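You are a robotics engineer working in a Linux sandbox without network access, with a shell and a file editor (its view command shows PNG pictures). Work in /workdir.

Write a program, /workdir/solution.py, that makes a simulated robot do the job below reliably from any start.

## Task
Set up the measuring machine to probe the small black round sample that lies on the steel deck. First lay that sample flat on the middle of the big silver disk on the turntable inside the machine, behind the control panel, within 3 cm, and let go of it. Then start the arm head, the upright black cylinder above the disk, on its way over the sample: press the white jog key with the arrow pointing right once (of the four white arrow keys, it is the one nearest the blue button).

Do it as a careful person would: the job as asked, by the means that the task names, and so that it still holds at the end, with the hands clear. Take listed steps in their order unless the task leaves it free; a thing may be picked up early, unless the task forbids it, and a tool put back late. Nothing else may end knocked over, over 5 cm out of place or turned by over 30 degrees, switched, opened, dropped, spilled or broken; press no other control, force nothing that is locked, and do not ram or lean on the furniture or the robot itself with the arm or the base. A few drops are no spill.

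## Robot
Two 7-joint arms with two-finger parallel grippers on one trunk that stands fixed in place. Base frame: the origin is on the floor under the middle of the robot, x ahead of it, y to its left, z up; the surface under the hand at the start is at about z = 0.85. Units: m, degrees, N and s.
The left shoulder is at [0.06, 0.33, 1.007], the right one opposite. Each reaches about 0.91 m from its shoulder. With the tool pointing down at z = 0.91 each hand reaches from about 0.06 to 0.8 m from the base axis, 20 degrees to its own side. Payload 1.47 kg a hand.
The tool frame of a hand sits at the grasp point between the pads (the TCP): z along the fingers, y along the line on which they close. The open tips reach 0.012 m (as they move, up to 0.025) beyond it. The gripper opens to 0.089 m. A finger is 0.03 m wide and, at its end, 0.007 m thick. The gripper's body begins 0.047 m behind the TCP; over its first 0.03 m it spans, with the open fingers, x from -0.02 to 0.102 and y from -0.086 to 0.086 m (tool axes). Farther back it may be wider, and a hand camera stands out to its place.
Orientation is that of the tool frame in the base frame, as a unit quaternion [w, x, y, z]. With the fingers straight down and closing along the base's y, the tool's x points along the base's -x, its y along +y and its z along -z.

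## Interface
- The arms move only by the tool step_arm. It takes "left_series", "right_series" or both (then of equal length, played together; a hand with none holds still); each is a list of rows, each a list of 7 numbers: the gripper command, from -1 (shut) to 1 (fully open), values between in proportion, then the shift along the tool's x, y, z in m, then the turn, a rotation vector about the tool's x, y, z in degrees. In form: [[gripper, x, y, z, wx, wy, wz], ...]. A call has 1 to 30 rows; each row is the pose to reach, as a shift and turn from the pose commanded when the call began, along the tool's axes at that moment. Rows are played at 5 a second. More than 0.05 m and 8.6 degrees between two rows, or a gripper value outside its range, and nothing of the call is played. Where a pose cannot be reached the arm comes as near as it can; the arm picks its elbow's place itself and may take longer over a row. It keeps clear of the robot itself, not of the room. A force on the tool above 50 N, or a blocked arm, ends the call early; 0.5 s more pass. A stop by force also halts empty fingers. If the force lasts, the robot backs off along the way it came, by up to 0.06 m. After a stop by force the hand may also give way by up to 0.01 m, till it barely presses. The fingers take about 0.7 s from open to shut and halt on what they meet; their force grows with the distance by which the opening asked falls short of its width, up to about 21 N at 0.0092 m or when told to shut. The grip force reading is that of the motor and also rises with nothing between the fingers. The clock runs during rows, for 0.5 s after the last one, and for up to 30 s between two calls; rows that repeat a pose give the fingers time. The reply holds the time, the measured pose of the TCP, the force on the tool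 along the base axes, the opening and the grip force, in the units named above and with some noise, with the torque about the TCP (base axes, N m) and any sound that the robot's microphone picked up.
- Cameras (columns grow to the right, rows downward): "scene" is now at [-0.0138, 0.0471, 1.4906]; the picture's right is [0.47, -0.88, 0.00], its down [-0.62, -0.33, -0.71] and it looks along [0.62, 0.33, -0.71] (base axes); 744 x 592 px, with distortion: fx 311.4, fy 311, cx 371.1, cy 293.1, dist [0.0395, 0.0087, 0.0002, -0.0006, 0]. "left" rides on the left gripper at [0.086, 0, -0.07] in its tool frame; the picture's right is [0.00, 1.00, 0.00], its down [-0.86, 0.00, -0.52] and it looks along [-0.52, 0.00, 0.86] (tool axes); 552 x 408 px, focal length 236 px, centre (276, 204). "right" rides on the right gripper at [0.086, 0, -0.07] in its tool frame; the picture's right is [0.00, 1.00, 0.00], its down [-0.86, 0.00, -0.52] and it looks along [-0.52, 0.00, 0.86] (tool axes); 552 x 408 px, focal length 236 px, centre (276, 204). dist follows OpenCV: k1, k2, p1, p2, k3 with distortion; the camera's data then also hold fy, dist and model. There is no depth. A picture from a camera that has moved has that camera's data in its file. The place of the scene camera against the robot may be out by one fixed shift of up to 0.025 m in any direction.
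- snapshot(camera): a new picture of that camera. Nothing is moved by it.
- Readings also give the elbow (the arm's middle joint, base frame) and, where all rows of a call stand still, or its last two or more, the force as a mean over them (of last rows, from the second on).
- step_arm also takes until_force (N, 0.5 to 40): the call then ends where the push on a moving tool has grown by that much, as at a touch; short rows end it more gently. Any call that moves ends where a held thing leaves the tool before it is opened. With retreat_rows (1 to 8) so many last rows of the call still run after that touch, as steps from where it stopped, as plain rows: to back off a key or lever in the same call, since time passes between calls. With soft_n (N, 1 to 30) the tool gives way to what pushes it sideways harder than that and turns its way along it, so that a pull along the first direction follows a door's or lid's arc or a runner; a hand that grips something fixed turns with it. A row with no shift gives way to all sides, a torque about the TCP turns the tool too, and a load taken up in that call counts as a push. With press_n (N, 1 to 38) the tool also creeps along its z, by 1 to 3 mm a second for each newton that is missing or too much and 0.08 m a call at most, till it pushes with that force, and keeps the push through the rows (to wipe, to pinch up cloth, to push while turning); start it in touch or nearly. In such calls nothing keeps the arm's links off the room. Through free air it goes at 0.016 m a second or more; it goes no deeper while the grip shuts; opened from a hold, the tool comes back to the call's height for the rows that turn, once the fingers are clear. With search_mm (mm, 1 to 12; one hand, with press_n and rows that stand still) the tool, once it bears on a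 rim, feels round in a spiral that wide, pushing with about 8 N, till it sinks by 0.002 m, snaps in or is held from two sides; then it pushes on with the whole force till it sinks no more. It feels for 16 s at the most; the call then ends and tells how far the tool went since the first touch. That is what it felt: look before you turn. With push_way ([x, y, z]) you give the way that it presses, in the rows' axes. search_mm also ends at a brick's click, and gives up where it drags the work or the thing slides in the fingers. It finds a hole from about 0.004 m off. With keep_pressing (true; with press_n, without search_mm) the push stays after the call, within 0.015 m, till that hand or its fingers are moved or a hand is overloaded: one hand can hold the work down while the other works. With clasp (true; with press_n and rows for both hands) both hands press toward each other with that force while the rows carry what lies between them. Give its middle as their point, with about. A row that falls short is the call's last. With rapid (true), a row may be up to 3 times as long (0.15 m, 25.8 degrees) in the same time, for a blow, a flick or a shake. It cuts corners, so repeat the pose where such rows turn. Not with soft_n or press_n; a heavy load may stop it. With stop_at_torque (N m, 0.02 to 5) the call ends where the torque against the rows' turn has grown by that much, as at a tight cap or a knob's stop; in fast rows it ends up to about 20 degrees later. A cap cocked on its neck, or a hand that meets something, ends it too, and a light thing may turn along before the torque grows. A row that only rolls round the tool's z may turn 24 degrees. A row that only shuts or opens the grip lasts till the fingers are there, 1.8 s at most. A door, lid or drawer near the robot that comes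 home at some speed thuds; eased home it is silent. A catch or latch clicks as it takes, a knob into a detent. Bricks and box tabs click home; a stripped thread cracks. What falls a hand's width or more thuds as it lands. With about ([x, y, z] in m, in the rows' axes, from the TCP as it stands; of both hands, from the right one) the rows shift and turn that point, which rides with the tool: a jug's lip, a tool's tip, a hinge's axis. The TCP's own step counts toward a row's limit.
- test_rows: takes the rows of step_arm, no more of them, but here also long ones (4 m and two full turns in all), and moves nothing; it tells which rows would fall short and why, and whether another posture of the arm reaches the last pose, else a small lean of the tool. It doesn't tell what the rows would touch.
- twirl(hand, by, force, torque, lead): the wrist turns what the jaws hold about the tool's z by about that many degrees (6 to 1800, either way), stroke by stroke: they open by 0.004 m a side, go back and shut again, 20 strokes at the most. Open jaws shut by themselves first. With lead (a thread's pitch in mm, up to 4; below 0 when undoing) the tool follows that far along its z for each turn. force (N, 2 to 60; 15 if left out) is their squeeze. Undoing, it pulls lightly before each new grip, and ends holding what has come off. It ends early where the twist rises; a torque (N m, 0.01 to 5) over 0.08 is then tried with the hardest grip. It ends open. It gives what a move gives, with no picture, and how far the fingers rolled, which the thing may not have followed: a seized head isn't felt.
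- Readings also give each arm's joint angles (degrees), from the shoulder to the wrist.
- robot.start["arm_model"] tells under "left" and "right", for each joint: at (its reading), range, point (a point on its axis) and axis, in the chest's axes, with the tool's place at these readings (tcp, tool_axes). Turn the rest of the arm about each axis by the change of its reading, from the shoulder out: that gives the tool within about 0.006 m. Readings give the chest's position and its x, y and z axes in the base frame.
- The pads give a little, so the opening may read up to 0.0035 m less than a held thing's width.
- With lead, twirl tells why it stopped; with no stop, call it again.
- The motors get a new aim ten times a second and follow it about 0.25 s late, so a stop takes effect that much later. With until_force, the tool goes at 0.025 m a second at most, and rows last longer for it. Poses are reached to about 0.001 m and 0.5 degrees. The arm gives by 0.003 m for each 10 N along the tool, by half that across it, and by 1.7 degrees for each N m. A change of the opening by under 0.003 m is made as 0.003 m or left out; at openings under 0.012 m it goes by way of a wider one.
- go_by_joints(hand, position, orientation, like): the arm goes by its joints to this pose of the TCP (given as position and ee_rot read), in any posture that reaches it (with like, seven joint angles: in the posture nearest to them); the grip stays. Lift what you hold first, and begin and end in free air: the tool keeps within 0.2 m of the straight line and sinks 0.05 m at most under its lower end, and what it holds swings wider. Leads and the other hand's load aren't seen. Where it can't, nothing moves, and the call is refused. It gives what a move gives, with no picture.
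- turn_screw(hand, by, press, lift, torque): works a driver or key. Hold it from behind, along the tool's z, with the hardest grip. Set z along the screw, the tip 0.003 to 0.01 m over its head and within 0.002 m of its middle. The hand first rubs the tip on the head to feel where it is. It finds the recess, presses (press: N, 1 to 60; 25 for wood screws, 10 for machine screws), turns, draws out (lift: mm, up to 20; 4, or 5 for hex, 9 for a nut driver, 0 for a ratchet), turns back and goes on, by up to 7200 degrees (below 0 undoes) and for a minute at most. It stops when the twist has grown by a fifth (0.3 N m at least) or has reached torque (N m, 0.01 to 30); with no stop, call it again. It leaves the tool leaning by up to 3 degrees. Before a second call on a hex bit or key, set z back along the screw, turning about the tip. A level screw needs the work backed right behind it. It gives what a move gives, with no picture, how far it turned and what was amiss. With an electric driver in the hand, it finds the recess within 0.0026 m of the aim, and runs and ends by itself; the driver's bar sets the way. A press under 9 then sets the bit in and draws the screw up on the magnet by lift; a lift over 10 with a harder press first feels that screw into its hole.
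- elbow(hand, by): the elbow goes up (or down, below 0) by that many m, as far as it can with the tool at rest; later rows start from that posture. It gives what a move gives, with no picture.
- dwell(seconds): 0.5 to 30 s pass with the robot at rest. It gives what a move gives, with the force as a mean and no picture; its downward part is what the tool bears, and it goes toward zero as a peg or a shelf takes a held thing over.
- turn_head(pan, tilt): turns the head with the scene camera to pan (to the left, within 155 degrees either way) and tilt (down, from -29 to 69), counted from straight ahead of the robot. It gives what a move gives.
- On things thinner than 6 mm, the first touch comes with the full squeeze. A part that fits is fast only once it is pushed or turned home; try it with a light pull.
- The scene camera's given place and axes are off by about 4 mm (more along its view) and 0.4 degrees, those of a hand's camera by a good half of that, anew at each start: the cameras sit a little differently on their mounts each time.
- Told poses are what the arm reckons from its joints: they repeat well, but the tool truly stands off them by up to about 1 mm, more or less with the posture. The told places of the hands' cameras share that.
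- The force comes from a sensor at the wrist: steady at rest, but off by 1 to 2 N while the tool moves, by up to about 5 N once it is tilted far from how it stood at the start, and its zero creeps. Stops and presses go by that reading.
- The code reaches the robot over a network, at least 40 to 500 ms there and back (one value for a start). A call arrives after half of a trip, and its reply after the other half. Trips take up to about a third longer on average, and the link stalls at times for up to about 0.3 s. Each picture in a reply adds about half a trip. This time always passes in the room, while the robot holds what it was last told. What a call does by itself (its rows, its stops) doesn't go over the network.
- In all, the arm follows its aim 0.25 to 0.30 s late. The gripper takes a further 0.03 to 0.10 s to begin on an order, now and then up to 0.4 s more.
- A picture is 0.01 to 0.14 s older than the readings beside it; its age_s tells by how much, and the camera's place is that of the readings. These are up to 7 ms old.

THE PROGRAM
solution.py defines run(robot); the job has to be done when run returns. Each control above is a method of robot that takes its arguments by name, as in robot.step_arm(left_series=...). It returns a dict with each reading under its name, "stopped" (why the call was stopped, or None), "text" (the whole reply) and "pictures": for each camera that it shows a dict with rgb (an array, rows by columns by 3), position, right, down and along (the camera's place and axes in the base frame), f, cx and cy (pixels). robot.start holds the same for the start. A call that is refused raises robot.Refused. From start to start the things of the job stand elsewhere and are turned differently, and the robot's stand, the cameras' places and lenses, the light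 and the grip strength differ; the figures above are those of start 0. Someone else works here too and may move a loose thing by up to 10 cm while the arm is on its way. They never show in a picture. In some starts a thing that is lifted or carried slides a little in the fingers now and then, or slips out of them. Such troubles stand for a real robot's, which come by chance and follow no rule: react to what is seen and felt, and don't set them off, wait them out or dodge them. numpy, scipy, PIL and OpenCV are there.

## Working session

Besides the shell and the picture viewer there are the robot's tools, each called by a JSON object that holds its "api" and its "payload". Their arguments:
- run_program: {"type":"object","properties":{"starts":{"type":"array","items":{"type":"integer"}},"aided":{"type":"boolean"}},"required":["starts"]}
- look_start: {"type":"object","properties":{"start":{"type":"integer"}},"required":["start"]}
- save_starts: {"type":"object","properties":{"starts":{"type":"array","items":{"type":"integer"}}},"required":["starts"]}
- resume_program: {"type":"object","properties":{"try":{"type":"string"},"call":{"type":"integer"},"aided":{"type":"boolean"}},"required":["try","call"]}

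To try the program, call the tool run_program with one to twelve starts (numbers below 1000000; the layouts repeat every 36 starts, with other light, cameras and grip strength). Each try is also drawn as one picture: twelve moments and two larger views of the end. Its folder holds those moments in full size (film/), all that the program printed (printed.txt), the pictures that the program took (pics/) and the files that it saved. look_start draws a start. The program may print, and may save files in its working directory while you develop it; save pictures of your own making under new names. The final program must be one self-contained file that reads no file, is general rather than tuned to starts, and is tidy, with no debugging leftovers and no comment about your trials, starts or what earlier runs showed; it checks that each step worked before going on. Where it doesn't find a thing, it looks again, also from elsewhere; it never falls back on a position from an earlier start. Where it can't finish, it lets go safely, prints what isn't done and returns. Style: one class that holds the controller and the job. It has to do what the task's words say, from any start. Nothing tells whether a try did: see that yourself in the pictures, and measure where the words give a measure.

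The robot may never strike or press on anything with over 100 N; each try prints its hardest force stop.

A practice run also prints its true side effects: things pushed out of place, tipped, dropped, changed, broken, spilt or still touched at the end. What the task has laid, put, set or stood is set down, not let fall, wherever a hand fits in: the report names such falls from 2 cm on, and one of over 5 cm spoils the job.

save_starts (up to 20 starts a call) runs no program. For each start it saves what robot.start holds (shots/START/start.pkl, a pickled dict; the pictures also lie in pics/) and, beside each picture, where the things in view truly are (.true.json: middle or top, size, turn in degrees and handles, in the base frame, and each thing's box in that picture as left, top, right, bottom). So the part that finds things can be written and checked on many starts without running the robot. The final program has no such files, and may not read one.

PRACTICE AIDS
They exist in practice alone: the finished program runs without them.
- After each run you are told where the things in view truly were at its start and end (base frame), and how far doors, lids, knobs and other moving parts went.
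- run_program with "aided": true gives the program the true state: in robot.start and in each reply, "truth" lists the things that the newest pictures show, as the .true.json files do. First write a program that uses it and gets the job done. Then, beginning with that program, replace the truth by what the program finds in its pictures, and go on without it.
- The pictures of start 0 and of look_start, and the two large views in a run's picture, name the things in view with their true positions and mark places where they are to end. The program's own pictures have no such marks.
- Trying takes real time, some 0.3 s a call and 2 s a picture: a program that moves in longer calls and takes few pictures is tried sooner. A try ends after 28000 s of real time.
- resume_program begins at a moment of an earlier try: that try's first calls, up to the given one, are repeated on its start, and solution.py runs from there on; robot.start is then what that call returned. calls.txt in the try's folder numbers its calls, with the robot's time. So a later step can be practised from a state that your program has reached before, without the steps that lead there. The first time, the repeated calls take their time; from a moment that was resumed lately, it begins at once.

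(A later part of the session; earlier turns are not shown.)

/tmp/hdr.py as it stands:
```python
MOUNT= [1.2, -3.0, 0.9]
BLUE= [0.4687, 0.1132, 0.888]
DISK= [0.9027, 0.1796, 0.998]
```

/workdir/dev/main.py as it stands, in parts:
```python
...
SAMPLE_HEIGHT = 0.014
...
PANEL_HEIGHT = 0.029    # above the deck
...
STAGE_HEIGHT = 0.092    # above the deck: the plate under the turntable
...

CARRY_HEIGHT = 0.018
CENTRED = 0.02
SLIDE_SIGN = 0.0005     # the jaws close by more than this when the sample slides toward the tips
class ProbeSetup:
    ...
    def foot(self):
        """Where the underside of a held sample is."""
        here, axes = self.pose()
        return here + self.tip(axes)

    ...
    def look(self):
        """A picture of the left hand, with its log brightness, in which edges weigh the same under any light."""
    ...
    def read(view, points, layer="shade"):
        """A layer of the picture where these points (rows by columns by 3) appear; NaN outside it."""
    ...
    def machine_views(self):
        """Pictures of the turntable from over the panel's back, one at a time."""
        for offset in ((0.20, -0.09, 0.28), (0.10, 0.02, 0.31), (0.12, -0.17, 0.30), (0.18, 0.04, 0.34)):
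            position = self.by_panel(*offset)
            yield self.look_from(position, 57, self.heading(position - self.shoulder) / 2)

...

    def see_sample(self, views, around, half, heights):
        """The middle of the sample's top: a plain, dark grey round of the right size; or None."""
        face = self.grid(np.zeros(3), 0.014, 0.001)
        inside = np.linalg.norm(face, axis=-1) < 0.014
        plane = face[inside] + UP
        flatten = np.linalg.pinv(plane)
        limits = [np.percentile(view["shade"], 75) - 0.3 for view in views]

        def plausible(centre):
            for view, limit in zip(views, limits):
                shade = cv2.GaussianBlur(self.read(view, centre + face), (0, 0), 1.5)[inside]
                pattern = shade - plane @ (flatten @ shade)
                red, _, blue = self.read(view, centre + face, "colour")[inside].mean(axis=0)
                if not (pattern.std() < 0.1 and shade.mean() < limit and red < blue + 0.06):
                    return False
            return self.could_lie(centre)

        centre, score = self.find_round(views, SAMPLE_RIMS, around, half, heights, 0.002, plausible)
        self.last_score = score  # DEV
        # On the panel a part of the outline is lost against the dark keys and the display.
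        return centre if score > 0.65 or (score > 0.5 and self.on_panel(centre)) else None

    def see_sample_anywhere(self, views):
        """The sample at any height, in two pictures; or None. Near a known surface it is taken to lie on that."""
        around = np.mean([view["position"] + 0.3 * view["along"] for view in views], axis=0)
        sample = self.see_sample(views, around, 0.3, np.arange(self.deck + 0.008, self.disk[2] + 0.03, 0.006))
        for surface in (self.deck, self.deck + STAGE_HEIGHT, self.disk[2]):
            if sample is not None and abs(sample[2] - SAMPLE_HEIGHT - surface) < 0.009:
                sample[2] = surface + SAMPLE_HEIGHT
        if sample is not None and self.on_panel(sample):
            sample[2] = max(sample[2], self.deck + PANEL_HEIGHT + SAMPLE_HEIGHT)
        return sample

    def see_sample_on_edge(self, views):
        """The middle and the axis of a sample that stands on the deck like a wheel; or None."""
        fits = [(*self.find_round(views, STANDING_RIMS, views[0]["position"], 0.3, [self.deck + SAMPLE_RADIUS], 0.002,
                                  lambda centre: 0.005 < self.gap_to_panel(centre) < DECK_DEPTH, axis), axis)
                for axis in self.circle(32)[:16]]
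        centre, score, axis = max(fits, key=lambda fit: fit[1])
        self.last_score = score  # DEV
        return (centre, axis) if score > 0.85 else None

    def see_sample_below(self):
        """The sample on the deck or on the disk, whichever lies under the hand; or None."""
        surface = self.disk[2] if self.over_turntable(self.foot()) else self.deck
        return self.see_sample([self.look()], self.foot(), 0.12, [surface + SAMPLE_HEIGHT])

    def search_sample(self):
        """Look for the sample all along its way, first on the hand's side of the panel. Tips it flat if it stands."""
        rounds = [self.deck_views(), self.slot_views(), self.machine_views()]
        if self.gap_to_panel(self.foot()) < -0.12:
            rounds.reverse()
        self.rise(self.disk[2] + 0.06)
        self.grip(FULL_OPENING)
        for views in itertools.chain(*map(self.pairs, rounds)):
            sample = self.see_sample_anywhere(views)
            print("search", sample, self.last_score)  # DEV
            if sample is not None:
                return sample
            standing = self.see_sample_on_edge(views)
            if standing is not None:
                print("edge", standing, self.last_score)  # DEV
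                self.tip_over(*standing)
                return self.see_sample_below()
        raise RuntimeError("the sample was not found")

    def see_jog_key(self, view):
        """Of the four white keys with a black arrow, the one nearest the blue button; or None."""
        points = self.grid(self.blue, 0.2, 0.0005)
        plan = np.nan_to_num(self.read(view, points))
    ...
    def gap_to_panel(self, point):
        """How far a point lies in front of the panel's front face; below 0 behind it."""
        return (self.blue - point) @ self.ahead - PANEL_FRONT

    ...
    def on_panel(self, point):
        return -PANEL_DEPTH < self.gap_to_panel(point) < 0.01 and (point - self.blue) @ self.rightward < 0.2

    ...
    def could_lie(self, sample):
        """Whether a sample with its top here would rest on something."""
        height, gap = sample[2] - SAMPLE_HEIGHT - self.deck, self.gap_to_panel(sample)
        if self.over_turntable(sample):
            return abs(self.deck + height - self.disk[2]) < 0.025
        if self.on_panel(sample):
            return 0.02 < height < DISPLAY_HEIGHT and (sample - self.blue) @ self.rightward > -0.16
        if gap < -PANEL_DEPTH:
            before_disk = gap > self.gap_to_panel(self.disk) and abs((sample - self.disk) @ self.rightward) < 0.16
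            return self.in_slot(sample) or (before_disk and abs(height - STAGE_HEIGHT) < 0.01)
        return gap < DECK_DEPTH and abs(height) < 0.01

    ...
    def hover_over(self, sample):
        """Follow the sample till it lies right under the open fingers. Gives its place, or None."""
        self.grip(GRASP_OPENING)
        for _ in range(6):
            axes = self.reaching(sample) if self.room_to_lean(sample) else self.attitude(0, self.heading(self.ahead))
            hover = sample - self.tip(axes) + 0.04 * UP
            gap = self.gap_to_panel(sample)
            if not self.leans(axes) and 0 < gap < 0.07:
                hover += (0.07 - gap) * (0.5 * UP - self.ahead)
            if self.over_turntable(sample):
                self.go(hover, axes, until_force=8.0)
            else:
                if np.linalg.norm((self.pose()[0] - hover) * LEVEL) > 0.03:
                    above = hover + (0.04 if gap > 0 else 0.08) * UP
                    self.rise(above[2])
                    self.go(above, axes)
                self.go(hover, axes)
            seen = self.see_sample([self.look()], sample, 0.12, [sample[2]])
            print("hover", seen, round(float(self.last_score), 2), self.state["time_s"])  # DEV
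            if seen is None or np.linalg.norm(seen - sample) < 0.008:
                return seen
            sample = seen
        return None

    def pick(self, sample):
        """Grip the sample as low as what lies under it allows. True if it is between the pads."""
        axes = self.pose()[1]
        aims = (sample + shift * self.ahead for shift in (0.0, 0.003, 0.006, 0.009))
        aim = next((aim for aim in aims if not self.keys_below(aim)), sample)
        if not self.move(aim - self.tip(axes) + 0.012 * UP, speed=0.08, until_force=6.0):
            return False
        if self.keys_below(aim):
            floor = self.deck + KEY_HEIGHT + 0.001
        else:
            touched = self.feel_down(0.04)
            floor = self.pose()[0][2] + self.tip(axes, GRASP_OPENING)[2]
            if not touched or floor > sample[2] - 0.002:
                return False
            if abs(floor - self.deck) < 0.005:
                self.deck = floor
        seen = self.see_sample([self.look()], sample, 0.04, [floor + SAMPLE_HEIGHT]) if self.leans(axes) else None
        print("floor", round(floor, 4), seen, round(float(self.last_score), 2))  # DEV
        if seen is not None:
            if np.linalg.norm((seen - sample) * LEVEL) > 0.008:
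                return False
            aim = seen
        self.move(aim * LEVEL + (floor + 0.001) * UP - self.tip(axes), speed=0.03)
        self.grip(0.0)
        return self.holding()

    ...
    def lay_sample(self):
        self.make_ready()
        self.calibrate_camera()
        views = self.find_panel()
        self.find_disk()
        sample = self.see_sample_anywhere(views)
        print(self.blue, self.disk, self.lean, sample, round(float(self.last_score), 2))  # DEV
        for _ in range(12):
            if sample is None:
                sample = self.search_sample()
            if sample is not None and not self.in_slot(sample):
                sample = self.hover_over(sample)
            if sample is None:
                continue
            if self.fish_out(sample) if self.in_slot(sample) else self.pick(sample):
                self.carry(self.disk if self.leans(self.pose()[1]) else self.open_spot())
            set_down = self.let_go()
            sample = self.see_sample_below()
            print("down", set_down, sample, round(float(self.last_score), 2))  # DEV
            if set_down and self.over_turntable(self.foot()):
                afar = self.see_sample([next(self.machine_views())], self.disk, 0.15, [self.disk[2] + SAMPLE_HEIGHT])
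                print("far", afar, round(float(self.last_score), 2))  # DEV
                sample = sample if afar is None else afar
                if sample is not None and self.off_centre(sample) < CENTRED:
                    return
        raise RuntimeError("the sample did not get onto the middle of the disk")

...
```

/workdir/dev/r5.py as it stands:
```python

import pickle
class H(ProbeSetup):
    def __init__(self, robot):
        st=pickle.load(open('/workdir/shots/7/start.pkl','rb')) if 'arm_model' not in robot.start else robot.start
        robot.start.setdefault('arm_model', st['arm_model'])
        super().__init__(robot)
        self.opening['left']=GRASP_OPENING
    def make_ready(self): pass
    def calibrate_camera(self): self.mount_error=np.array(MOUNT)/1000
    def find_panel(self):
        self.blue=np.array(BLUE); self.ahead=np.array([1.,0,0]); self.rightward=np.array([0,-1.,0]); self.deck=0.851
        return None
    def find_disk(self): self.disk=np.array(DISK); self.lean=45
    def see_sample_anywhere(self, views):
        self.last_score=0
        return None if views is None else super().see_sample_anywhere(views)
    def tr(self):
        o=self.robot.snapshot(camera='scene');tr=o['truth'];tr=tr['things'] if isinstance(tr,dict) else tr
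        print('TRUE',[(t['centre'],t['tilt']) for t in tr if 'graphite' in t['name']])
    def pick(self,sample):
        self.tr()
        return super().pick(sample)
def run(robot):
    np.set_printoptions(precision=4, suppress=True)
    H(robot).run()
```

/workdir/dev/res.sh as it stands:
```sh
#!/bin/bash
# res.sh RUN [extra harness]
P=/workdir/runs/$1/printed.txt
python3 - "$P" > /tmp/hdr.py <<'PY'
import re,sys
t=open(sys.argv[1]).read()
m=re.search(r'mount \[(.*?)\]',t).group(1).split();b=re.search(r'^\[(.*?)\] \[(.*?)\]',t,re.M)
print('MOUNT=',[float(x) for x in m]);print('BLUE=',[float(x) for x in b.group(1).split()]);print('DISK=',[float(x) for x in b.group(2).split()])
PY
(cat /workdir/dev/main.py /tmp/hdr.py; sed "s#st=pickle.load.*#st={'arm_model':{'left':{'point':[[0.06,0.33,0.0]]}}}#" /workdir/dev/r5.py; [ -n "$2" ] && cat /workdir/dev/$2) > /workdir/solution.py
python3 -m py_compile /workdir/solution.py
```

View /tmp/a.png

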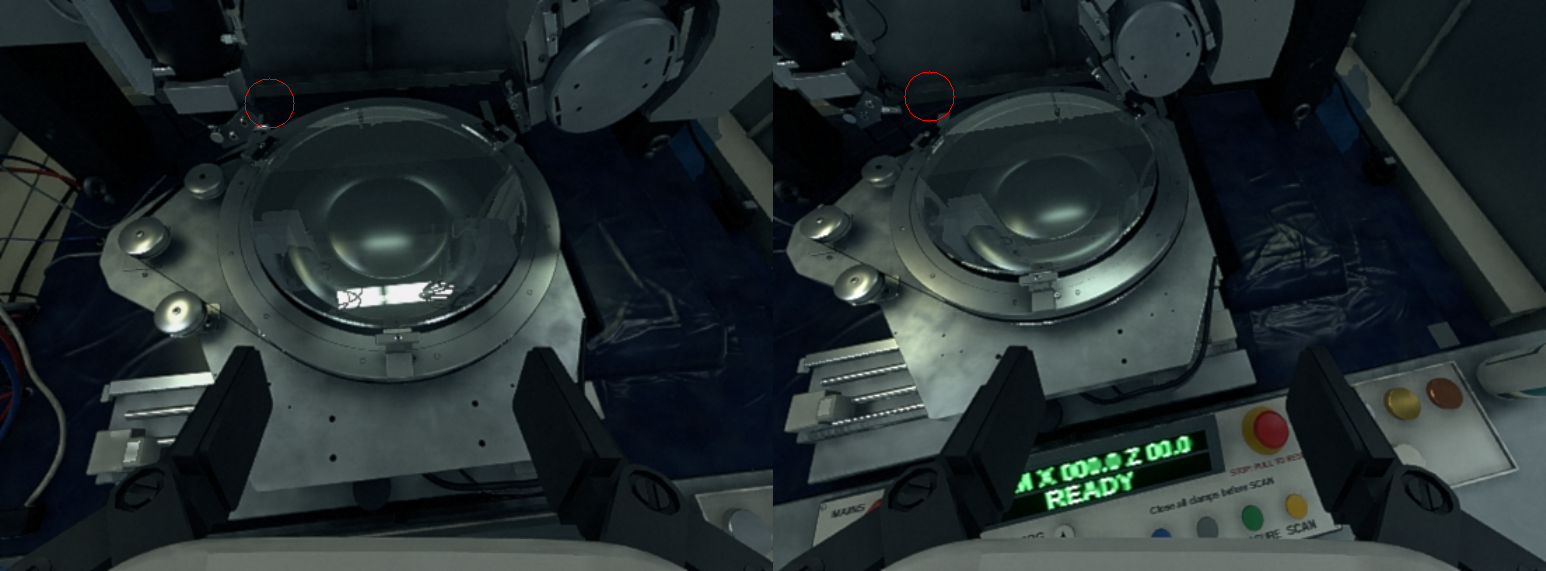

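```bash
cd /workdir; python3 - <<'EOF'
p='/workdir/dev/main.py'
s=open(p).read()
def rep(a,b):
    global s
    assert s.count(a)==1,(a,s.count(a))
    s=s.replace(a,b)
rep('''    def see_sample(self, views, around, half, heights):
        """The middle of the sample's top: a plain, dark grey round of the right size; or None."""
''','''    def match_sample(self, views, around, half, heights):
        """The middle of the sample's top, a plain, dark grey round of the right size, and its score; or None and 0."""
''')
rep('''        return centre if score > 0.65 or (score > 0.5 and self.on_panel(centre)) else None

    def see_sample_anywhere(self, views):
        """The sample at any height, in two pictures; or None. Near a known surface it is taken to lie on that."""
''','''        return (centre, score) if score > 0.65 or (score > 0.5 and self.on_panel(centre)) else (None, 0.0)

    def match_sample_anywhere(self, views):
        """The same at any height, in two pictures. Near a known surface the sample is taken to lie on that."""
''')
rep('''        sample = self.see_sample(views, around, 0.3, np.arange(self.deck + 0.008, self.disk[2] + 0.03, 0.006))
        for surface in (self.deck, self.deck + STAGE_HEIGHT, self.disk[2]):
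            if sample is not None and abs(sample[2] - SAMPLE_HEIGHT - surface) < 0.009:
                sample[2] = surface + SAMPLE_HEIGHT
        if sample is not None and self.on_panel(sample):
            sample[2] = max(sample[2], self.deck + PANEL_HEIGHT + SAMPLE_HEIGHT)
        return sample
''','''        sample, score = self.match_sample(views, around, 0.3, np.arange(self.deck + 0.008, self.disk[2] + 0.03, 0.006))
        if sample is not None:
            for surface in (self.deck, self.deck + STAGE_HEIGHT, self.disk[2]):
                if abs(sample[2] - SAMPLE_HEIGHT - surface) < 0.009:
                    sample[2] = surface + SAMPLE_HEIGHT
            if self.on_panel(sample):
                sample[2] = max(sample[2], self.deck + PANEL_HEIGHT + SAMPLE_HEIGHT)
        return sample, score

    def see_sample(self, view, around, half, surface):
        """The sample in one picture, lying on a surface of this height; or None."""
        return self.match_sample([view], around, half, [surface + SAMPLE_HEIGHT])[0]
''')
rep('return (centre, axis) if score > 0.85 else None','return (centre, axis) if score > CLEAR_MATCH else None')
rep('self.see_sample([self.look()], self.foot(), 0.12, [surface + SAMPLE_HEIGHT])','self.see_sample(self.look(), self.foot(), 0.12, surface)')
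rep('self.see_sample([self.look()], sample, 0.12, [sample[2]])','self.see_sample(self.look(), sample, 0.12, sample[2] - SAMPLE_HEIGHT)')
rep('self.see_sample([self.look()], sample, 0.04, [floor + SAMPLE_HEIGHT])','self.see_sample(self.look(), sample, 0.04, floor)')
rep('self.see_sample([next(self.machine_views())], self.disk, 0.15, [self.disk[2] + SAMPLE_HEIGHT])','self.see_sample(next(self.machine_views()), self.disk, 0.15, self.disk[2])')
rep('''        for views in itertools.chain(*map(self.pairs, rounds)):
            sample = self.see_sample_anywhere(views)
            print("search", sample, self.last_score)  # DEV
            if sample is not None:
                return sample
''','''        matches = []
        for views in itertools.chain(*map(self.pairs, rounds)):
            matches.append(self.match_sample_anywhere(views))
            print("search", matches[-1], self.last_score)  # DEV
            if matches[-1][1] > CLEAR_MATCH:
                break
''')
rep('''                return self.see_sample_below()
        raise RuntimeError("the sample was not found")
''','''                return self.see_sample_below()
        sample, _ = max(matches, key=lambda match: match[1])
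        if sample is None:
            raise RuntimeError("the sample was not found")
        return sample
''')
rep('sample = self.see_sample_anywhere(views)\n        print(self.blue','sample, _ = self.match_sample_anywhere(views)\n        print(self.blue')
rep('''        """Whether a sample with its top here would rest on something."""''','''        """Whether a sample with its top here would rest on something, and within reach."""''')
rep('''            return abs(self.deck + height - self.disk[2]) < 0.025
''','''            return abs(self.deck + height - self.disk[2]) < 0.025 and gap > self.gap_to_panel(self.disk) - 0.06
''')
rep('''CARRY_HEIGHT = 0.018
''','''CLEAR_MATCH = 0.85
CARRY_HEIGHT = 0.018
''')
open(p,'w').write(s)
p='/workdir/dev/r5.py'
s=open(p).read()
s=s.replace('see_sample_anywhere','match_sample_anywhere').replace('return None if views','return (None,0) if views')
open(p,'w').write(s)
EOF
dev/res.sh 013_start4
```

```text
(no output)
```

{"api": "resume_program", "payload": {"try": "013_start4", "call": 42, "aided": true}}

```text
start 4: the program ran to its end; ended at 160 s after 54 calls; force stops 0; side effects: none; picture: runs/020_start4/film.png
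truly, at the start (base frame, m): graphite sample middle [0.35, 0.14, 0.857], turned -19.0 degrees; middle of the circular disk top [0.9, 0.182, 0.998], turned -90.0 degrees; jog right key middle [0.472, 0.178, 0.885], slid to -0.0 (shut 0.0, open 0.002); jog down key middle [0.454, 0.214, 0.885], slid to -0.0 (shut 0.0, open 0.002); jog left key middle [0.472, 0.25, 0.885], slid to -0.0 (shut 0.0, open 0.002); scan key middle [0.468, -0.035, 0.885], slid to -0.0 (shut 0.0, open 0.002); speed dial middle [0.487, 0.312, 0.89], turned to 60.0 degrees (shut 0.0, open 120.0); measure key middle [0.468, 0.015, 0.885], slid to -0.0 (shut 0.0, open 0.002); jog up key middle [0.493, 0.214, 0.885], slid to -0.0 (shut 0.0, open 0.002); spray bottle trigger middle [0.54, -0.353, 1.075], turned to -0.0 degrees (shut 0.0, open 20.0); zero key middle [0.468, 0.065, 0.885], slid to -0.0 (shut 0.0, open 0.002); home key middle [0.468, 0.115, 0.885], slid to -0.0 (shut 0.0, open 0.002); emergency stop middle [0.547, -0.028, 0.905], slid to -0.0 (shut 0.0, open 0.006); axis dial middle [0.487, 0.408, 0.89], turned to 0.0 degrees (shut 0.0, open 120.0); alumina sample middle [0.477, -0.189, 0.859], turned -90.0 degrees; mains switch middle [0.557, 0.405, 0.89], turned to 90.0 degrees (shut 0.0, open 90.0)
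truly, at the end (base frame, m): graphite sample middle [0.901, 0.182, 1.005], turned -108.0 degrees; middle of the circular disk top [0.9, 0.182, 0.998], turned -90.0 degrees; jog right key middle [0.472, 0.178, 0.885], slid to -0.0 (shut 0.0, open 0.002); jog down key middle [0.454, 0.214, 0.885], slid to -0.0 (shut 0.0, open 0.002); jog left key middle [0.472, 0.25, 0.885], slid to -0.0 (shut 0.0, open 0.002); jog up key middle [0.493, 0.214, 0.885], slid to -0.0 (shut 0.0, open 0.002); speed dial middle [0.487, 0.312, 0.89], turned to 60.0 degrees (shut 0.0, open 120.0); home key middle [0.468, 0.115, 0.885], slid to -0.0 (shut 0.0, open 0.002); zero key middle [0.468, 0.065, 0.885], slid to -0.0 (shut 0.0, open 0.002); spray bottle trigger middle [0.54, -0.353, 1.075], turned to -0.0 degrees (shut 0.0, open 20.0); axis dial middle [0.487, 0.408, 0.89], turned to 0.0 degrees (shut 0.0, open 120.0); measure key middle [0.468, 0.015, 0.885], slid to -0.0 (shut 0.0, open 0.002); mains switch middle [0.557, 0.405, 0.89], turned to 90.0 degrees (shut 0.0, open 90.0); scan key middle [0.468, -0.035, 0.885], slid to -0.0 (shut 0.0, open 0.002); emergency stop middle [0.547, -0.028, 0.905], slid to -0.0 (shut 0.0, open 0.006); front disk clamp middle [0.738, 0.189, 1.002], turned to 0.0 degrees (shut 0.0, open 90.0)
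truly, parts that move: jog right key slides from 0 (shut) to 2 (open) mm: -0 at the start, -0 to -0 on the way, -0 at the end; jog down key slides from 0 (shut) to 2 (open) mm: -0 at the start, -0 to -0 on the way, -0 at the end; jog left key slides from 0 (shut) to 2 (open) mm: -0 at the start, -0 to -0 on the way, -0 at the end; scan key slides from 0 (shut) to 2 (open) mm: -0 at the start, -0 to -0 on the way, -0 at the end; speed dial turns from 0 (shut) to 120 (open) degrees: 60 at the start, 60 to 60 on the way, 60 at the end; measure key slides from 0 (shut) to 2 (open) mm: -0 at the start, -0 to -0 on the way, -0 at the end; jog up key slides from 0 (shut) to 2 (open) mm: -0 at the start, -0 to -0 on the way, -0 at the end; spray bottle trigger turns from 0 (shut) to 20 (open) degrees: -0 at the start, -0 to -0 on the way, -0 at the end
[0.4687 0.1132 0.888 ] [0.9027 0.1796 0.998 ] 45 None 0.0
search (None, 0.0) 0.4045568
search (None, 0.0) 0.43135166
search (None, 0.0) 0.54457664
search (array([0.6206, 0.2256, 0.884 ]), np.float32(0.9734403)) 0.9734403
slot floor [0.607  0.2256 0.8714]
slot grip [0.6173 0.2248 0.8766] 0.0392
slot out [0.6032 0.2257 0.8867] 0.0392 None
leg [ 0.356 -0.021  0.869] 0.0392 0.0392 106.9
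down True [ 0.3596 -0.0213  0.865 ] 0.94
hover [ 0.3606 -0.0223  0.865 ] 0.99 115.7
TRUE [([0.359, -0.021, 0.857], 0)]
floor 0.8508 [ 0.3606 -0.0218  0.8648] 0.93
leg [ 0.361 -0.022  0.87 ] 0.0392 0.0392 126.3
leg [0.902 0.182 1.014] 0.0392 0.0392 131.5
down True [0.9026 0.1819 1.012 ] 1.0
far [0.9022 0.1811 1.012 ] 0.99
key [0.4723 0.178  0.888 ] click 301
```

```bash
cd /workdir; cp dev/main.py solution.py; python3 -m py_compile solution.py && echo ok
```

```text
ok
```

{"api": "run_program", "payload": {"starts": [15,16,17,18,19,20,21,22,23,24]}}

```text
start 15: the program ran to its end; ended at 192 s after 127 calls; force stops 0; side effects: none; picture: runs/021_start15/film.png
truly, at the start (base frame, m): graphite sample middle [0.326, 0.064, 0.857], turned 25.0 degrees; middle of the circular disk top [0.9, 0.182, 0.998], turned -90.0 degrees; jog right key middle [0.472, 0.178, 0.885], slid to -0.0 (shut 0.0, open 0.002); jog left key middle [0.472, 0.25, 0.885], slid to -0.0 (shut 0.0, open 0.002); jog down key middle [0.454, 0.214, 0.885], slid to -0.0 (shut 0.0, open 0.002); speed dial middle [0.487, 0.312, 0.89], turned to 60.0 degrees (shut 0.0, open 120.0); jog up key middle [0.493, 0.214, 0.885], slid to -0.0 (shut 0.0, open 0.002); axis dial middle [0.487, 0.408, 0.89], turned to 0.0 degrees (shut 0.0, open 120.0); scan key middle [0.468, -0.035, 0.885], slid to -0.0 (shut 0.0, open 0.002); measure key middle [0.468, 0.015, 0.885], slid to -0.0 (shut 0.0, open 0.002); zero key middle [0.468, 0.065, 0.885], slid to -0.0 (shut 0.0, open 0.002); home key middle [0.468, 0.115, 0.885], slid to -0.0 (shut 0.0, open 0.002); emergency stop middle [0.547, -0.028, 0.905], slid to -0.0 (shut 0.0, open 0.006); mains switch middle [0.557, 0.405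, 0.89], turned to 90.0 degrees (shut 0.0, open 90.0); alumina sample middle [0.477, -0.189, 0.859], turned -90.0 degrees; steel sample middle [0.539, -0.158, 0.858], turned -90.0 degrees
truly, at the end (base frame, m): graphite sample middle [0.902, 0.179, 1.005], turned 88.0 degrees; middle of the circular disk top [0.9, 0.182, 0.998], turned -90.0 degrees; jog right key middle [0.472, 0.178, 0.885], slid to -0.0 (shut 0.0, open 0.002); jog down key middle [0.454, 0.214, 0.885], slid to -0.0 (shut 0.0, open 0.002); jog left key middle [0.472, 0.25, 0.885], slid to -0.0 (shut 0.0, open 0.002); jog up key middle [0.493, 0.214, 0.885], slid to -0.0 (shut 0.0, open 0.002); speed dial middle [0.487, 0.312, 0.89], turned to 60.0 degrees (shut 0.0, open 120.0); home key middle [0.468, 0.115, 0.885], slid to -0.0 (shut 0.0, open 0.002); zero key middle [0.468, 0.065, 0.885], slid to -0.0 (shut 0.0, open 0.002); spray bottle trigger middle [0.54, -0.353, 1.075], turned to -0.0 degrees (shut 0.0, open 20.0); axis dial middle [0.487, 0.408, 0.89], turned to 0.0 degrees (shut 0.0, open 120.0); measure key middle [0.468, 0.015, 0.885], slid to -0.0 (shut 0.0, open 0.002); mains switch middle [0.557, 0.405, 0.89], turned to 90.0 degrees (shut 0.0, open 90.0); scan key middle [0.468, -0.035, 0.885], slid to -0.0 (shut 0.0, open 0.002); emergency stop middle [0.547, -0.028, 0.905], slid to -0.0 (shut 0.0, open 0.006); front disk clamp middle [0.738, 0.189, 1.002], turned to 0.0 degrees (shut 0.0, open 90.0)
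truly, parts that move: jog right key slides from 0 (shut) to 2 (open) mm: -0 at the start, -0 to -0 on the way, -0 at the end; jog left key slides from 0 (shut) to 2 (open) mm: -0 at the start, -0 to -0 on the way, -0 at the end; jog down key slides from 0 (shut) to 2 (open) mm: -0 at the start, -0 to -0 on the way, -0 at the end; speed dial turns from 0 (shut) to 120 (open) degrees: 60 at the start, 60 to 60 on the way, 60 at the end; jog up key slides from 0 (shut) to 2 (open) mm: -0 at the start, -0 to -0 on the way, -0 at the end; axis dial turns from 0 (shut) to 120 (open) degrees: 0 at the start, 0 to 0 on the way, 0 at the end; scan key slides from 0 (shut) to 2 (open) mm: -0 at the start, -0 to -0 on the way, -0 at the end; measure key slides from 0 (shut) to 2 (open) mm: -0 at the start, -0 to -0 on the way, -0 at the end
mount [-1.2  0.9  3.3] 0.96
[0.4669 0.1152 0.8868] [0.9024 0.1815 0.9928] 45 [0.3247 0.0641 0.8628] 1.0
hover [0.3152 0.0871 0.8628] 1.0 24.2
hover None 0.0 25.4
search (array([0.296 , 0.1349, 0.8628]), np.float32(0.99953043)) 0.99953043
hover [0.296  0.1344 0.8628] 1.0 39.5
floor 0.8501 None 1.0
leg [0.296 0.135 0.868] 0.0396 0.0396 48.9
leg [ 0.357 -0.025  0.868] 0.0396 0.0396 50.8
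down True [ 0.3576 -0.0253  0.8641] 0.93
hover [ 0.3581 -0.0258  0.8641] 0.99 59.2
floor 0.8499 [ 0.3581 -0.0253  0.8639] 0.87
leg [ 0.358 -0.025  0.868] 0.0396 0.0396 69.1
leg [0.454 0.048 0.906] 0.0396 0.0 70.6
down False None 0.6
search (array([0.4163, 0.0199, 0.8639]), np.float32(0.933944)) 0.933944
hover [0.4148 0.0199 0.8639] 0.89 86.6
floor 0.8499 None 0.89
leg [ 0.355 -0.024  0.868] 0.0393 0.0393 98.7
down True [ 0.3556 -0.0242  0.8639] 0.97
hover [ 0.3561 -0.0242  0.8639] 0.99 106.9
floor 0.8499 [ 0.3556 -0.0242  0.8639] 0.86
leg [ 0.355 -0.024  0.868] 0.0393 0.0393 116.8
leg [0.493 0.078 0.913] 0.0393 0.0 119.0
down False None 0.3
search (array([0.4394, 0.0436, 0.8929]), np.float32(0.9719361)) 0.9719361
hover [0.4394 0.0431 0.8929] 0.99 134.7
floor 0.8889 None 0.99
leg [ 0.356 -0.025  0.867] 0.0381 0.0381 141.8
down True [ 0.3568 -0.0246  0.8639] 0.97
hover [ 0.3578 -0.0246  0.8639] 0.99 149.6
floor 0.8497 [ 0.3573 -0.0246  0.8637] 0.85
leg [ 0.357 -0.024  0.867] 0.0393 0.0393 159.2
leg [0.903 0.18  1.013] 0.0393 0.0387 164.3
down True [0.9031 0.18   1.0068] 1.0
far [0.9054 0.1795 1.0068] 0.99
key [0.4716 0.1785 0.8868] click 236

start 16: the program ran to its end; ended at 82 s after 54 calls; force stops 0; side effects: none; picture: runs/021_start16/film.png
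truly, at the start (base frame, m): graphite sample middle [0.369, 0.142, 0.857], turned -42.0 degrees; middle of the circular disk top [0.9, 0.182, 0.998], turned -90.0 degrees; jog right key middle [0.472, 0.178, 0.885], slid to -0.0 (shut 0.0, open 0.002); jog down key middle [0.454, 0.214, 0.885], slid to -0.0 (shut 0.0, open 0.002); jog left key middle [0.472, 0.25, 0.885], slid to -0.0 (shut 0.0, open 0.002); speed dial middle [0.487, 0.312, 0.89], turned to 60.0 degrees (shut 0.0, open 120.0); jog up key middle [0.493, 0.214, 0.885], slid to -0.0 (shut 0.0, open 0.002); home key middle [0.468, 0.115, 0.885], slid to -0.0 (shut 0.0, open 0.002); scan key middle [0.468, -0.035, 0.885], slid to -0.0 (shut 0.0, open 0.002); measure key middle [0.468, 0.015, 0.885], slid to -0.0 (shut 0.0, open 0.002); zero key middle [0.468, 0.065, 0.885], slid to -0.0 (shut 0.0, open 0.002); axis dial middle [0.487, 0.408, 0.89], turned to 0.0 degrees (shut 0.0, open 120.0); emergency stop middle [0.547, -0.028, 0.905], slid to -0.0 (shut 0.0, open 0.006); spray bottle trigger middle [0.54, -0.353, 1.075], turned to -0.0 degrees (shut 0.0, open 20.0); mains switch middle [0.557, 0.405, 0.89], turned to 90.0 degrees (shut 0.0, open 90.0)
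truly, at the end (base frame, m): graphite sample middle [0.9, 0.181, 1.005], turned -3.0 degrees; middle of the circular disk top [0.9, 0.182, 0.998], turned -90.0 degrees; jog right key middle [0.472, 0.178, 0.885], slid to -0.0 (shut 0.0, open 0.002); jog down key middle [0.454, 0.214, 0.885], slid to -0.0 (shut 0.0, open 0.002); jog left key middle [0.472, 0.25, 0.885], slid to -0.0 (shut 0.0, open 0.002); jog up key middle [0.493, 0.214, 0.885], slid to -0.0 (shut 0.0, open 0.002); speed dial middle [0.487, 0.312, 0.89], turned to 60.0 degrees (shut 0.0, open 120.0); home key middle [0.468, 0.115, 0.885], slid to -0.0 (shut 0.0, open 0.002); zero key middle [0.468, 0.065, 0.885], slid to -0.0 (shut 0.0, open 0.002); spray bottle trigger middle [0.54, -0.353, 1.075], turned to -0.0 degrees (shut 0.0, open 20.0); axis dial middle [0.487, 0.408, 0.89], turned to 0.0 degrees (shut 0.0, open 120.0); measure key middle [0.468, 0.015, 0.885], slid to -0.0 (shut 0.0, open 0.002); mains switch middle [0.557, 0.405, 0.89], turned to 90.0 degrees (shut 0.0, open 90.0); scan key middle [0.468, -0.035, 0.885], slid to -0.0 (shut 0.0, open 0.002); emergency stop middle [0.547, -0.028, 0.905], slid to -0.0 (shut 0.0, open 0.006); front disk clamp middle [0.738, 0.189, 1.002], turned to 0.0 degrees (shut 0.0, open 90.0)
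truly, parts that move: jog right key slides from 0 (shut) to 2 (open) mm: -0 at the start, -0 to -0 on the way, -0 at the end; jog down key slides from 0 (shut) to 2 (open) mm: -0 at the start, -0 to -0 on the way, -0 at the end; jog left key slides from 0 (shut) to 2 (open) mm: -0 at the start, -0 to -0 on the way, -0 at the end; speed dial turns from 0 (shut) to 120 (open) degrees: 60 at the start, 60 to 60 on the way, 60 at the end; jog up key slides from 0 (shut) to 2 (open) mm: -0 at the start, -0 to -0 on the way, -0 at the end; home key slides from 0 (shut) to 2 (open) mm: -0 at the start, -0 to -0 on the way, -0 at the end; scan key slides from 0 (shut) to 2 (open) mm: -0 at the start, -0 to -0 on the way, -0 at the end; measure key slides from 0 (shut) to 2 (open) mm: -0 at the start, -0 to -0 on the way, -0 at the end
mount [ 0.3 -2.1  0. ] 0.87
[0.4695 0.1141 0.8869] [0.903  0.1807 0.9979] 45 [0.3703 0.1412 0.8629] 0.99
hover [0.3698 0.1412 0.8629] 0.98 22.6
floor 0.8505 None 0.98
leg [0.37  0.141 0.868] 0.0392 0.0392 31.5
leg [ 0.359 -0.022  0.867] 0.0392 0.0392 33.3
down True [ 0.3603 -0.0215  0.8645] 0.93
hover [ 0.3598 -0.0235  0.8645] 0.98 41.4
floor 0.8507 [ 0.3598 -0.023   0.8647] 0.91
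leg [ 0.36  -0.023  0.869] 0.0392 0.0392 50.7
leg [0.903 0.181 1.014] 0.0392 0.0392 55.9
down True [0.9023 0.1808 1.0119] 1.0
far [0.903  0.1812 1.0119] 0.96
key [0.4733 0.1786 0.8869] click 168

start 17: the program ran to its end; ended at 79 s after 54 calls; force stops 0; side effects: none; picture: runs/021_start17/film.png
truly, at the start (base frame, m): graphite sample middle [0.382, 0.076, 0.857], turned -167.0 degrees; middle of the circular disk top [0.9, 0.182, 0.998], turned -90.0 degrees; jog right key middle [0.472, 0.178, 0.885], slid to -0.0 (shut 0.0, open 0.002); jog left key middle [0.472, 0.25, 0.885], slid to -0.0 (shut 0.0, open 0.002); jog down key middle [0.454, 0.214, 0.885], slid to -0.0 (shut 0.0, open 0.002); speed dial middle [0.487, 0.312, 0.89], turned to 60.0 degrees (shut 0.0, open 120.0); jog up key middle [0.493, 0.214, 0.885], slid to -0.0 (shut 0.0, open 0.002); axis dial middle [0.487, 0.408, 0.89], turned to 0.0 degrees (shut 0.0, open 120.0); scan key middle [0.468, -0.035, 0.885], slid to -0.0 (shut 0.0, open 0.002); measure key middle [0.468, 0.015, 0.885], slid to -0.0 (shut 0.0, open 0.002); home key middle [0.468, 0.115, 0.885], slid to -0.0 (shut 0.0, open 0.002); emergency stop middle [0.547, -0.028, 0.905], slid to -0.0 (shut 0.0, open 0.006); zero key middle [0.468, 0.065, 0.885], slid to -0.0 (shut 0.0, open 0.002); mains switch middle [0.557, 0.405, 0.89], turned to 90.0 degrees (shut 0.0, open 90.0); spray bottle trigger middle [0.54, -0.353, 1.075], turned to -0.0 degrees (shut 0.0, open 20.0); alumina sample middle [0.477, -0.189, 0.859], turned -90.0 degrees
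truly, at the end (base frame, m): graphite sample middle [0.899, 0.184, 1.005], turned -127.0 degrees; middle of the circular disk top [0.9, 0.182, 0.998], turned -90.0 degrees; jog right key middle [0.472, 0.178, 0.885], slid to -0.0 (shut 0.0, open 0.002); jog down key middle [0.454, 0.214, 0.885], slid to -0.0 (shut 0.0, open 0.002); jog left key middle [0.472, 0.25, 0.885], slid to -0.0 (shut 0.0, open 0.002); jog up key middle [0.493, 0.214, 0.885], slid to -0.0 (shut 0.0, open 0.002); speed dial middle [0.487, 0.312, 0.89], turned to 60.0 degrees (shut 0.0, open 120.0); home key middle [0.468, 0.115, 0.885], slid to -0.0 (shut 0.0, open 0.002); zero key middle [0.468, 0.065, 0.885], slid to -0.0 (shut 0.0, open 0.002); spray bottle trigger middle [0.54, -0.353, 1.075], turned to -0.0 degrees (shut 0.0, open 20.0); axis dial middle [0.487, 0.408, 0.89], turned to 0.0 degrees (shut 0.0, open 120.0); measure key middle [0.468, 0.015, 0.885], slid to -0.0 (shut 0.0, open 0.002); mains switch middle [0.557, 0.405, 0.89], turned to 90.0 degrees (shut 0.0, open 90.0); scan key middle [0.468, -0.035, 0.885], slid to -0.0 (shut 0.0, open 0.002); emergency stop middle [0.547, -0.028, 0.905], slid to -0.0 (shut 0.0, open 0.006); front disk clamp middle [0.738, 0.189, 1.002], turned to 0.0 degrees (shut 0.0, open 90.0)
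truly, parts that move: jog right key slides from 0 (shut) to 2 (open) mm: -0 at the start, -0 to -0 on the way, -0 at the end; jog left key slides from 0 (shut) to 2 (open) mm: -0 at the start, -0 to -0 on the way, -0 at the end; jog down key slides from 0 (shut) to 2 (open) mm: -0 at the start, -0 to -0 on the way, -0 at the end; speed dial turns from 0 (shut) to 120 (open) degrees: 60 at the start, 60 to 60 on the way, 60 at the end; jog up key slides from 0 (shut) to 2 (open) mm: -0 at the start, -0 to -0 on the way, -0 at the end; axis dial turns from 0 (shut) to 120 (open) degrees: 0 at the start, 0 to 0 on the way, 0 at the end; scan key slides from 0 (shut) to 2 (open) mm: -0 at the start, -0 to -0 on the way, -0 at the end; measure key slides from 0 (shut) to 2 (open) mm: -0 at the start, -0 to -0 on the way, -0 at the end
mount [-3.3  3.3  7.5] 0.97
[0.4667 0.1151 0.8871] [0.9007 0.1829 0.9941] 45 [0.3809 0.0762 0.8631] 1.0
hover [0.3809 0.0757 0.8631] 1.0 21.2
floor 0.8501 None 1.0
leg [0.381 0.076 0.869] 0.0397 0.0397 30.1
leg [ 0.355 -0.025  0.868] 0.0397 0.0397 31.4
down True [ 0.3561 -0.0245  0.8641] 0.97
hover [ 0.3561 -0.025   0.8641] 1.0 39.2
floor 0.8501 [ 0.3561 -0.025   0.8641] 0.96
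leg [ 0.356 -0.024  0.868] 0.0392 0.0392 48.2
leg [0.9   0.183 1.014] 0.0392 0.0392 53.3
down True [0.8994 0.1838 1.0081] 1.0
far [0.9007 0.1849 1.0081] 1.0
key [0.4712 0.1784 0.8871] click 244

start 18: the program ran to its end; ended at 94 s after 53 calls; force stops 0; side effects: none; picture: runs/021_start18/film.png
truly, at the start (base frame, m): graphite sample middle [0.413, 0.137, 0.857], turned 92.0 degrees; middle of the circular disk top [0.9, 0.182, 0.998], turned -90.0 degrees; jog right key middle [0.472, 0.178, 0.885], slid to -0.0 (shut 0.0, open 0.002); jog down key middle [0.454, 0.214, 0.885], slid to -0.0 (shut 0.0, open 0.002); jog left key middle [0.472, 0.25, 0.885], slid to -0.0 (shut 0.0, open 0.002); scan key middle [0.468, -0.035, 0.885], slid to -0.0 (shut 0.0, open 0.002); speed dial middle [0.487, 0.312, 0.89], turned to 60.0 degrees (shut 0.0, open 120.0); jog up key middle [0.493, 0.214, 0.885], slid to -0.0 (shut 0.0, open 0.002); measure key middle [0.468, 0.015, 0.885], slid to -0.0 (shut 0.0, open 0.002); home key middle [0.468, 0.115, 0.885], slid to -0.0 (shut 0.0, open 0.002); zero key middle [0.468, 0.065, 0.885], slid to -0.0 (shut 0.0, open 0.002); emergency stop middle [0.547, -0.028, 0.905], slid to -0.0 (shut 0.0, open 0.006); axis dial middle [0.487, 0.408, 0.89], turned to 0.0 degrees (shut 0.0, open 120.0); spray bottle trigger middle [0.54, -0.353, 1.075], turned to -0.0 degrees (shut 0.0, open 20.0); alumina sample middle [0.477, -0.189, 0.859], turned -90.0 degrees; mains switch middle [0.557, 0.405, 0.89], turned to 90.0 degrees (shut 0.0, open 90.0)
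truly, at the end (base frame, m): graphite sample middle [0.901, 0.184, 1.005], turned 131.0 degrees; middle of the circular disk top [0.9, 0.182, 0.998], turned -90.0 degrees; jog right key middle [0.472, 0.178, 0.885], slid to -0.0 (shut 0.0, open 0.002); jog down key middle [0.454, 0.214, 0.885], slid to -0.0 (shut 0.0, open 0.002); jog left key middle [0.472, 0.25, 0.885], slid to -0.0 (shut 0.0, open 0.002); jog up key middle [0.493, 0.214, 0.885], slid to -0.0 (shut 0.0, open 0.002); home key middle [0.468, 0.115, 0.885], slid to -0.0 (shut 0.0, open 0.002); speed dial middle [0.487, 0.312, 0.89], turned to 60.0 degrees (shut 0.0, open 120.0); zero key middle [0.468, 0.065, 0.885], slid to -0.0 (shut 0.0, open 0.002); spray bottle trigger middle [0.54, -0.353, 1.075], turned to -0.0 degrees (shut 0.0, open 20.0); axis dial middle [0.487, 0.408, 0.89], turned to 0.0 degrees (shut 0.0, open 120.0); measure key middle [0.468, 0.015, 0.885], slid to -0.0 (shut 0.0, open 0.002); mains switch middle [0.557, 0.405, 0.89], turned to 90.0 degrees (shut 0.0, open 90.0); scan key middle [0.468, -0.035, 0.885], slid to -0.0 (shut 0.0, open 0.002); emergency stop middle [0.547, -0.028, 0.905], slid to -0.0 (shut 0.0, open 0.006); front disk clamp middle [0.738, 0.189, 1.002], turned to 0.0 degrees (shut 0.0, open 90.0)
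truly, parts that move: jog right key slides from 0 (shut) to 2 (open) mm: -0 at the start, -0 to -0 on the way, -0 at the end; jog down key slides from 0 (shut) to 2 (open) mm: -0 at the start, -0 to -0 on the way, -0 at the end; jog left key slides from 0 (shut) to 2 (open) mm: -0 at the start, -0 to -0 on the way, -0 at the end; scan key slides from 0 (shut) to 2 (open) mm: -0 at the start, -0 to -0 on the way, -0 at the end; speed dial turns from 0 (shut) to 120 (open) degrees: 60 at the start, 60 to 60 on the way, 60 at the end; jog up key slides from 0 (shut) to 2 (open) mm: -0 at the start, -0 to -0 on the way, -0 at the end; measure key slides from 0 (shut) to 2 (open) mm: -0 at the start, -0 to -0 on the way, -0 at the end; home key slides from 0 (shut) to 2 (open) mm: -0 at the start, -0 to -0 on the way, -0 at the end
mount [ 2.1 -0.6 -0.3] 0.94
[0.4687 0.1155 0.8871] [0.9022 0.1831 0.9991] 45 [0.4162 0.1373 0.8631] 0.91
hover [0.4142 0.1363 0.8631] 0.94 26.2
floor 0.8515 None 0.94
leg [ 0.358 -0.026  0.869] 0.0396 0.0396 39.2
down True [ 0.3588 -0.0245  0.8655] 0.95
hover [ 0.3588 -0.026   0.8655] 0.99 48.2
floor 0.8519 [ 0.3583 -0.026   0.8659] 0.95
leg [ 0.358 -0.026  0.869] 0.0396 0.0396 58.7
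leg [0.903 0.184 1.017] 0.0396 0.0396 63.9
down True [0.9028 0.1845 1.0131] 1.0
far [0.9027 0.1851 1.0131] 1.0
key [0.4727 0.1789 0.8871] click 509

start 19: the program ran to its end; ended at 82 s after 54 calls; force stops 0; side effects: none; picture: runs/021_start19/film.png
truly, at the start (base frame, m): graphite sample middle [0.366, 0.158, 0.857], turned 35.0 degrees; middle of the circular disk top [0.9, 0.232, 0.998], turned -90.0 degrees; jog right key middle [0.472, 0.228, 0.885], slid to -0.0 (shut 0.0, open 0.002); jog down key middle [0.454, 0.264, 0.885], slid to -0.0 (shut 0.0, open 0.002); jog left key middle [0.472, 0.3, 0.885], slid to -0.0 (shut 0.0, open 0.002); home key middle [0.468, 0.165, 0.885], slid to -0.0 (shut 0.0, open 0.002); jog up key middle [0.493, 0.264, 0.885], slid to -0.0 (shut 0.0, open 0.002); scan key middle [0.468, 0.015, 0.885], slid to -0.0 (shut 0.0, open 0.002); spray bottle trigger middle [0.54, -0.303, 1.075], turned to -0.0 degrees (shut 0.0, open 20.0); speed dial middle [0.487, 0.362, 0.89], turned to 60.0 degrees (shut 0.0, open 120.0); measure key middle [0.468, 0.065, 0.885], slid to -0.0 (shut 0.0, open 0.002); zero key middle [0.468, 0.115, 0.885], slid to -0.0 (shut 0.0, open 0.002); emergency stop middle [0.547, 0.022, 0.905], slid to -0.0 (shut 0.0, open 0.006); alumina sample middle [0.477, -0.139, 0.859], turned -90.0 degrees; axis dial middle [0.487, 0.458, 0.89], turned to 0.0 degrees (shut 0.0, open 120.0); steel sample middle [0.539, -0.108, 0.858], turned -90.0 degrees
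truly, at the end (base frame, m): graphite sample middle [0.901, 0.234, 1.005], turned 77.0 degrees; middle of the circular disk top [0.9, 0.232, 0.998], turned -90.0 degrees; jog right key middle [0.472, 0.228, 0.885], slid to -0.0 (shut 0.0, open 0.002); jog down key middle [0.454, 0.264, 0.885], slid to -0.0 (shut 0.0, open 0.002); home key middle [0.468, 0.165, 0.885], slid to -0.0 (shut 0.0, open 0.002); jog left key middle [0.472, 0.3, 0.885], slid to -0.0 (shut 0.0, open 0.002); jog up key middle [0.493, 0.264, 0.885], slid to -0.0 (shut 0.0, open 0.002); zero key middle [0.468, 0.115, 0.885], slid to -0.0 (shut 0.0, open 0.002); speed dial middle [0.487, 0.362, 0.89], turned to 60.0 degrees (shut 0.0, open 120.0); measure key middle [0.468, 0.065, 0.885], slid to -0.0 (shut 0.0, open 0.002); spray bottle trigger middle [0.54, -0.303, 1.075], turned to -0.0 degrees (shut 0.0, open 20.0); scan key middle [0.468, 0.015, 0.885], slid to -0.0 (shut 0.0, open 0.002); emergency stop middle [0.547, 0.022, 0.905], slid to -0.0 (shut 0.0, open 0.006); axis dial middle [0.487, 0.458, 0.89], turned to 0.0 degrees (shut 0.0, open 120.0); mains switch middle [0.557, 0.455, 0.89], turned to 90.0 degrees (shut 0.0, open 90.0); front disk clamp middle [0.738, 0.239, 1.002], turned to 0.0 degrees (shut 0.0, open 90.0)
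truly, parts that move: jog right key slides from 0 (shut) to 2 (open) mm: -0 at the start, -0 to -0 on the way, -0 at the end; jog down key slides from 0 (shut) to 2 (open) mm: -0 at the start, -0 to -0 on the way, -0 at the end; jog left key slides from 0 (shut) to 2 (open) mm: -0 at the start, -0 to -0 on the way, -0 at the end; home key slides from 0 (shut) to 2 (open) mm: -0 at the start, -0 to -0 on the way, -0 at the end; jog up key slides from 0 (shut) to 2 (open) mm: -0 at the start, -0 to -0 on the way, -0 at the end; scan key slides from 0 (shut) to 2 (open) mm: -0 at the start, -0 to -0 on the way, -0 at the end; spray bottle trigger turns from 0 (shut) to 20 (open) degrees: -0 at the start, -0 to -0 on the way, -0 at the end; speed dial turns from 0 (shut) to 120 (open) degrees: 60 at the start, 60 to 60 on the way, 60 at the end
mount [-0.9  3.3  0. ] 0.94
[0.4688 0.1665 0.8873] [0.9028 0.2343 0.9973] 45 [0.3669 0.1595 0.8633] 1.0
hover [0.3664 0.1585 0.8633] 1.0 22.9
floor 0.8505 None 1.0
leg [0.366 0.159 0.868] 0.0395 0.0395 31.5
leg [ 0.359 -0.025  0.869] 0.0395 0.0395 33.5
down True [ 0.3593 -0.0241  0.8645] 0.97
hover [ 0.3583 -0.0261  0.8645] 1.0 41.2
floor 0.8507 [ 0.3583 -0.0251  0.8647] 0.95
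leg [ 0.359 -0.025  0.868] 0.0391 0.0391 49.8
leg [0.902 0.233 1.017] 0.0391 0.0391 55.0
down True [0.9025 0.2339 1.0113] 1.0
far [0.9033 0.2368 1.0113] 0.99
key [0.4723 0.2293 0.8873] click 1930

start 20: the program ran to its end; ended at 91 s after 55 calls; force stops 0; side effects: none; picture: runs/021_start20/film.png
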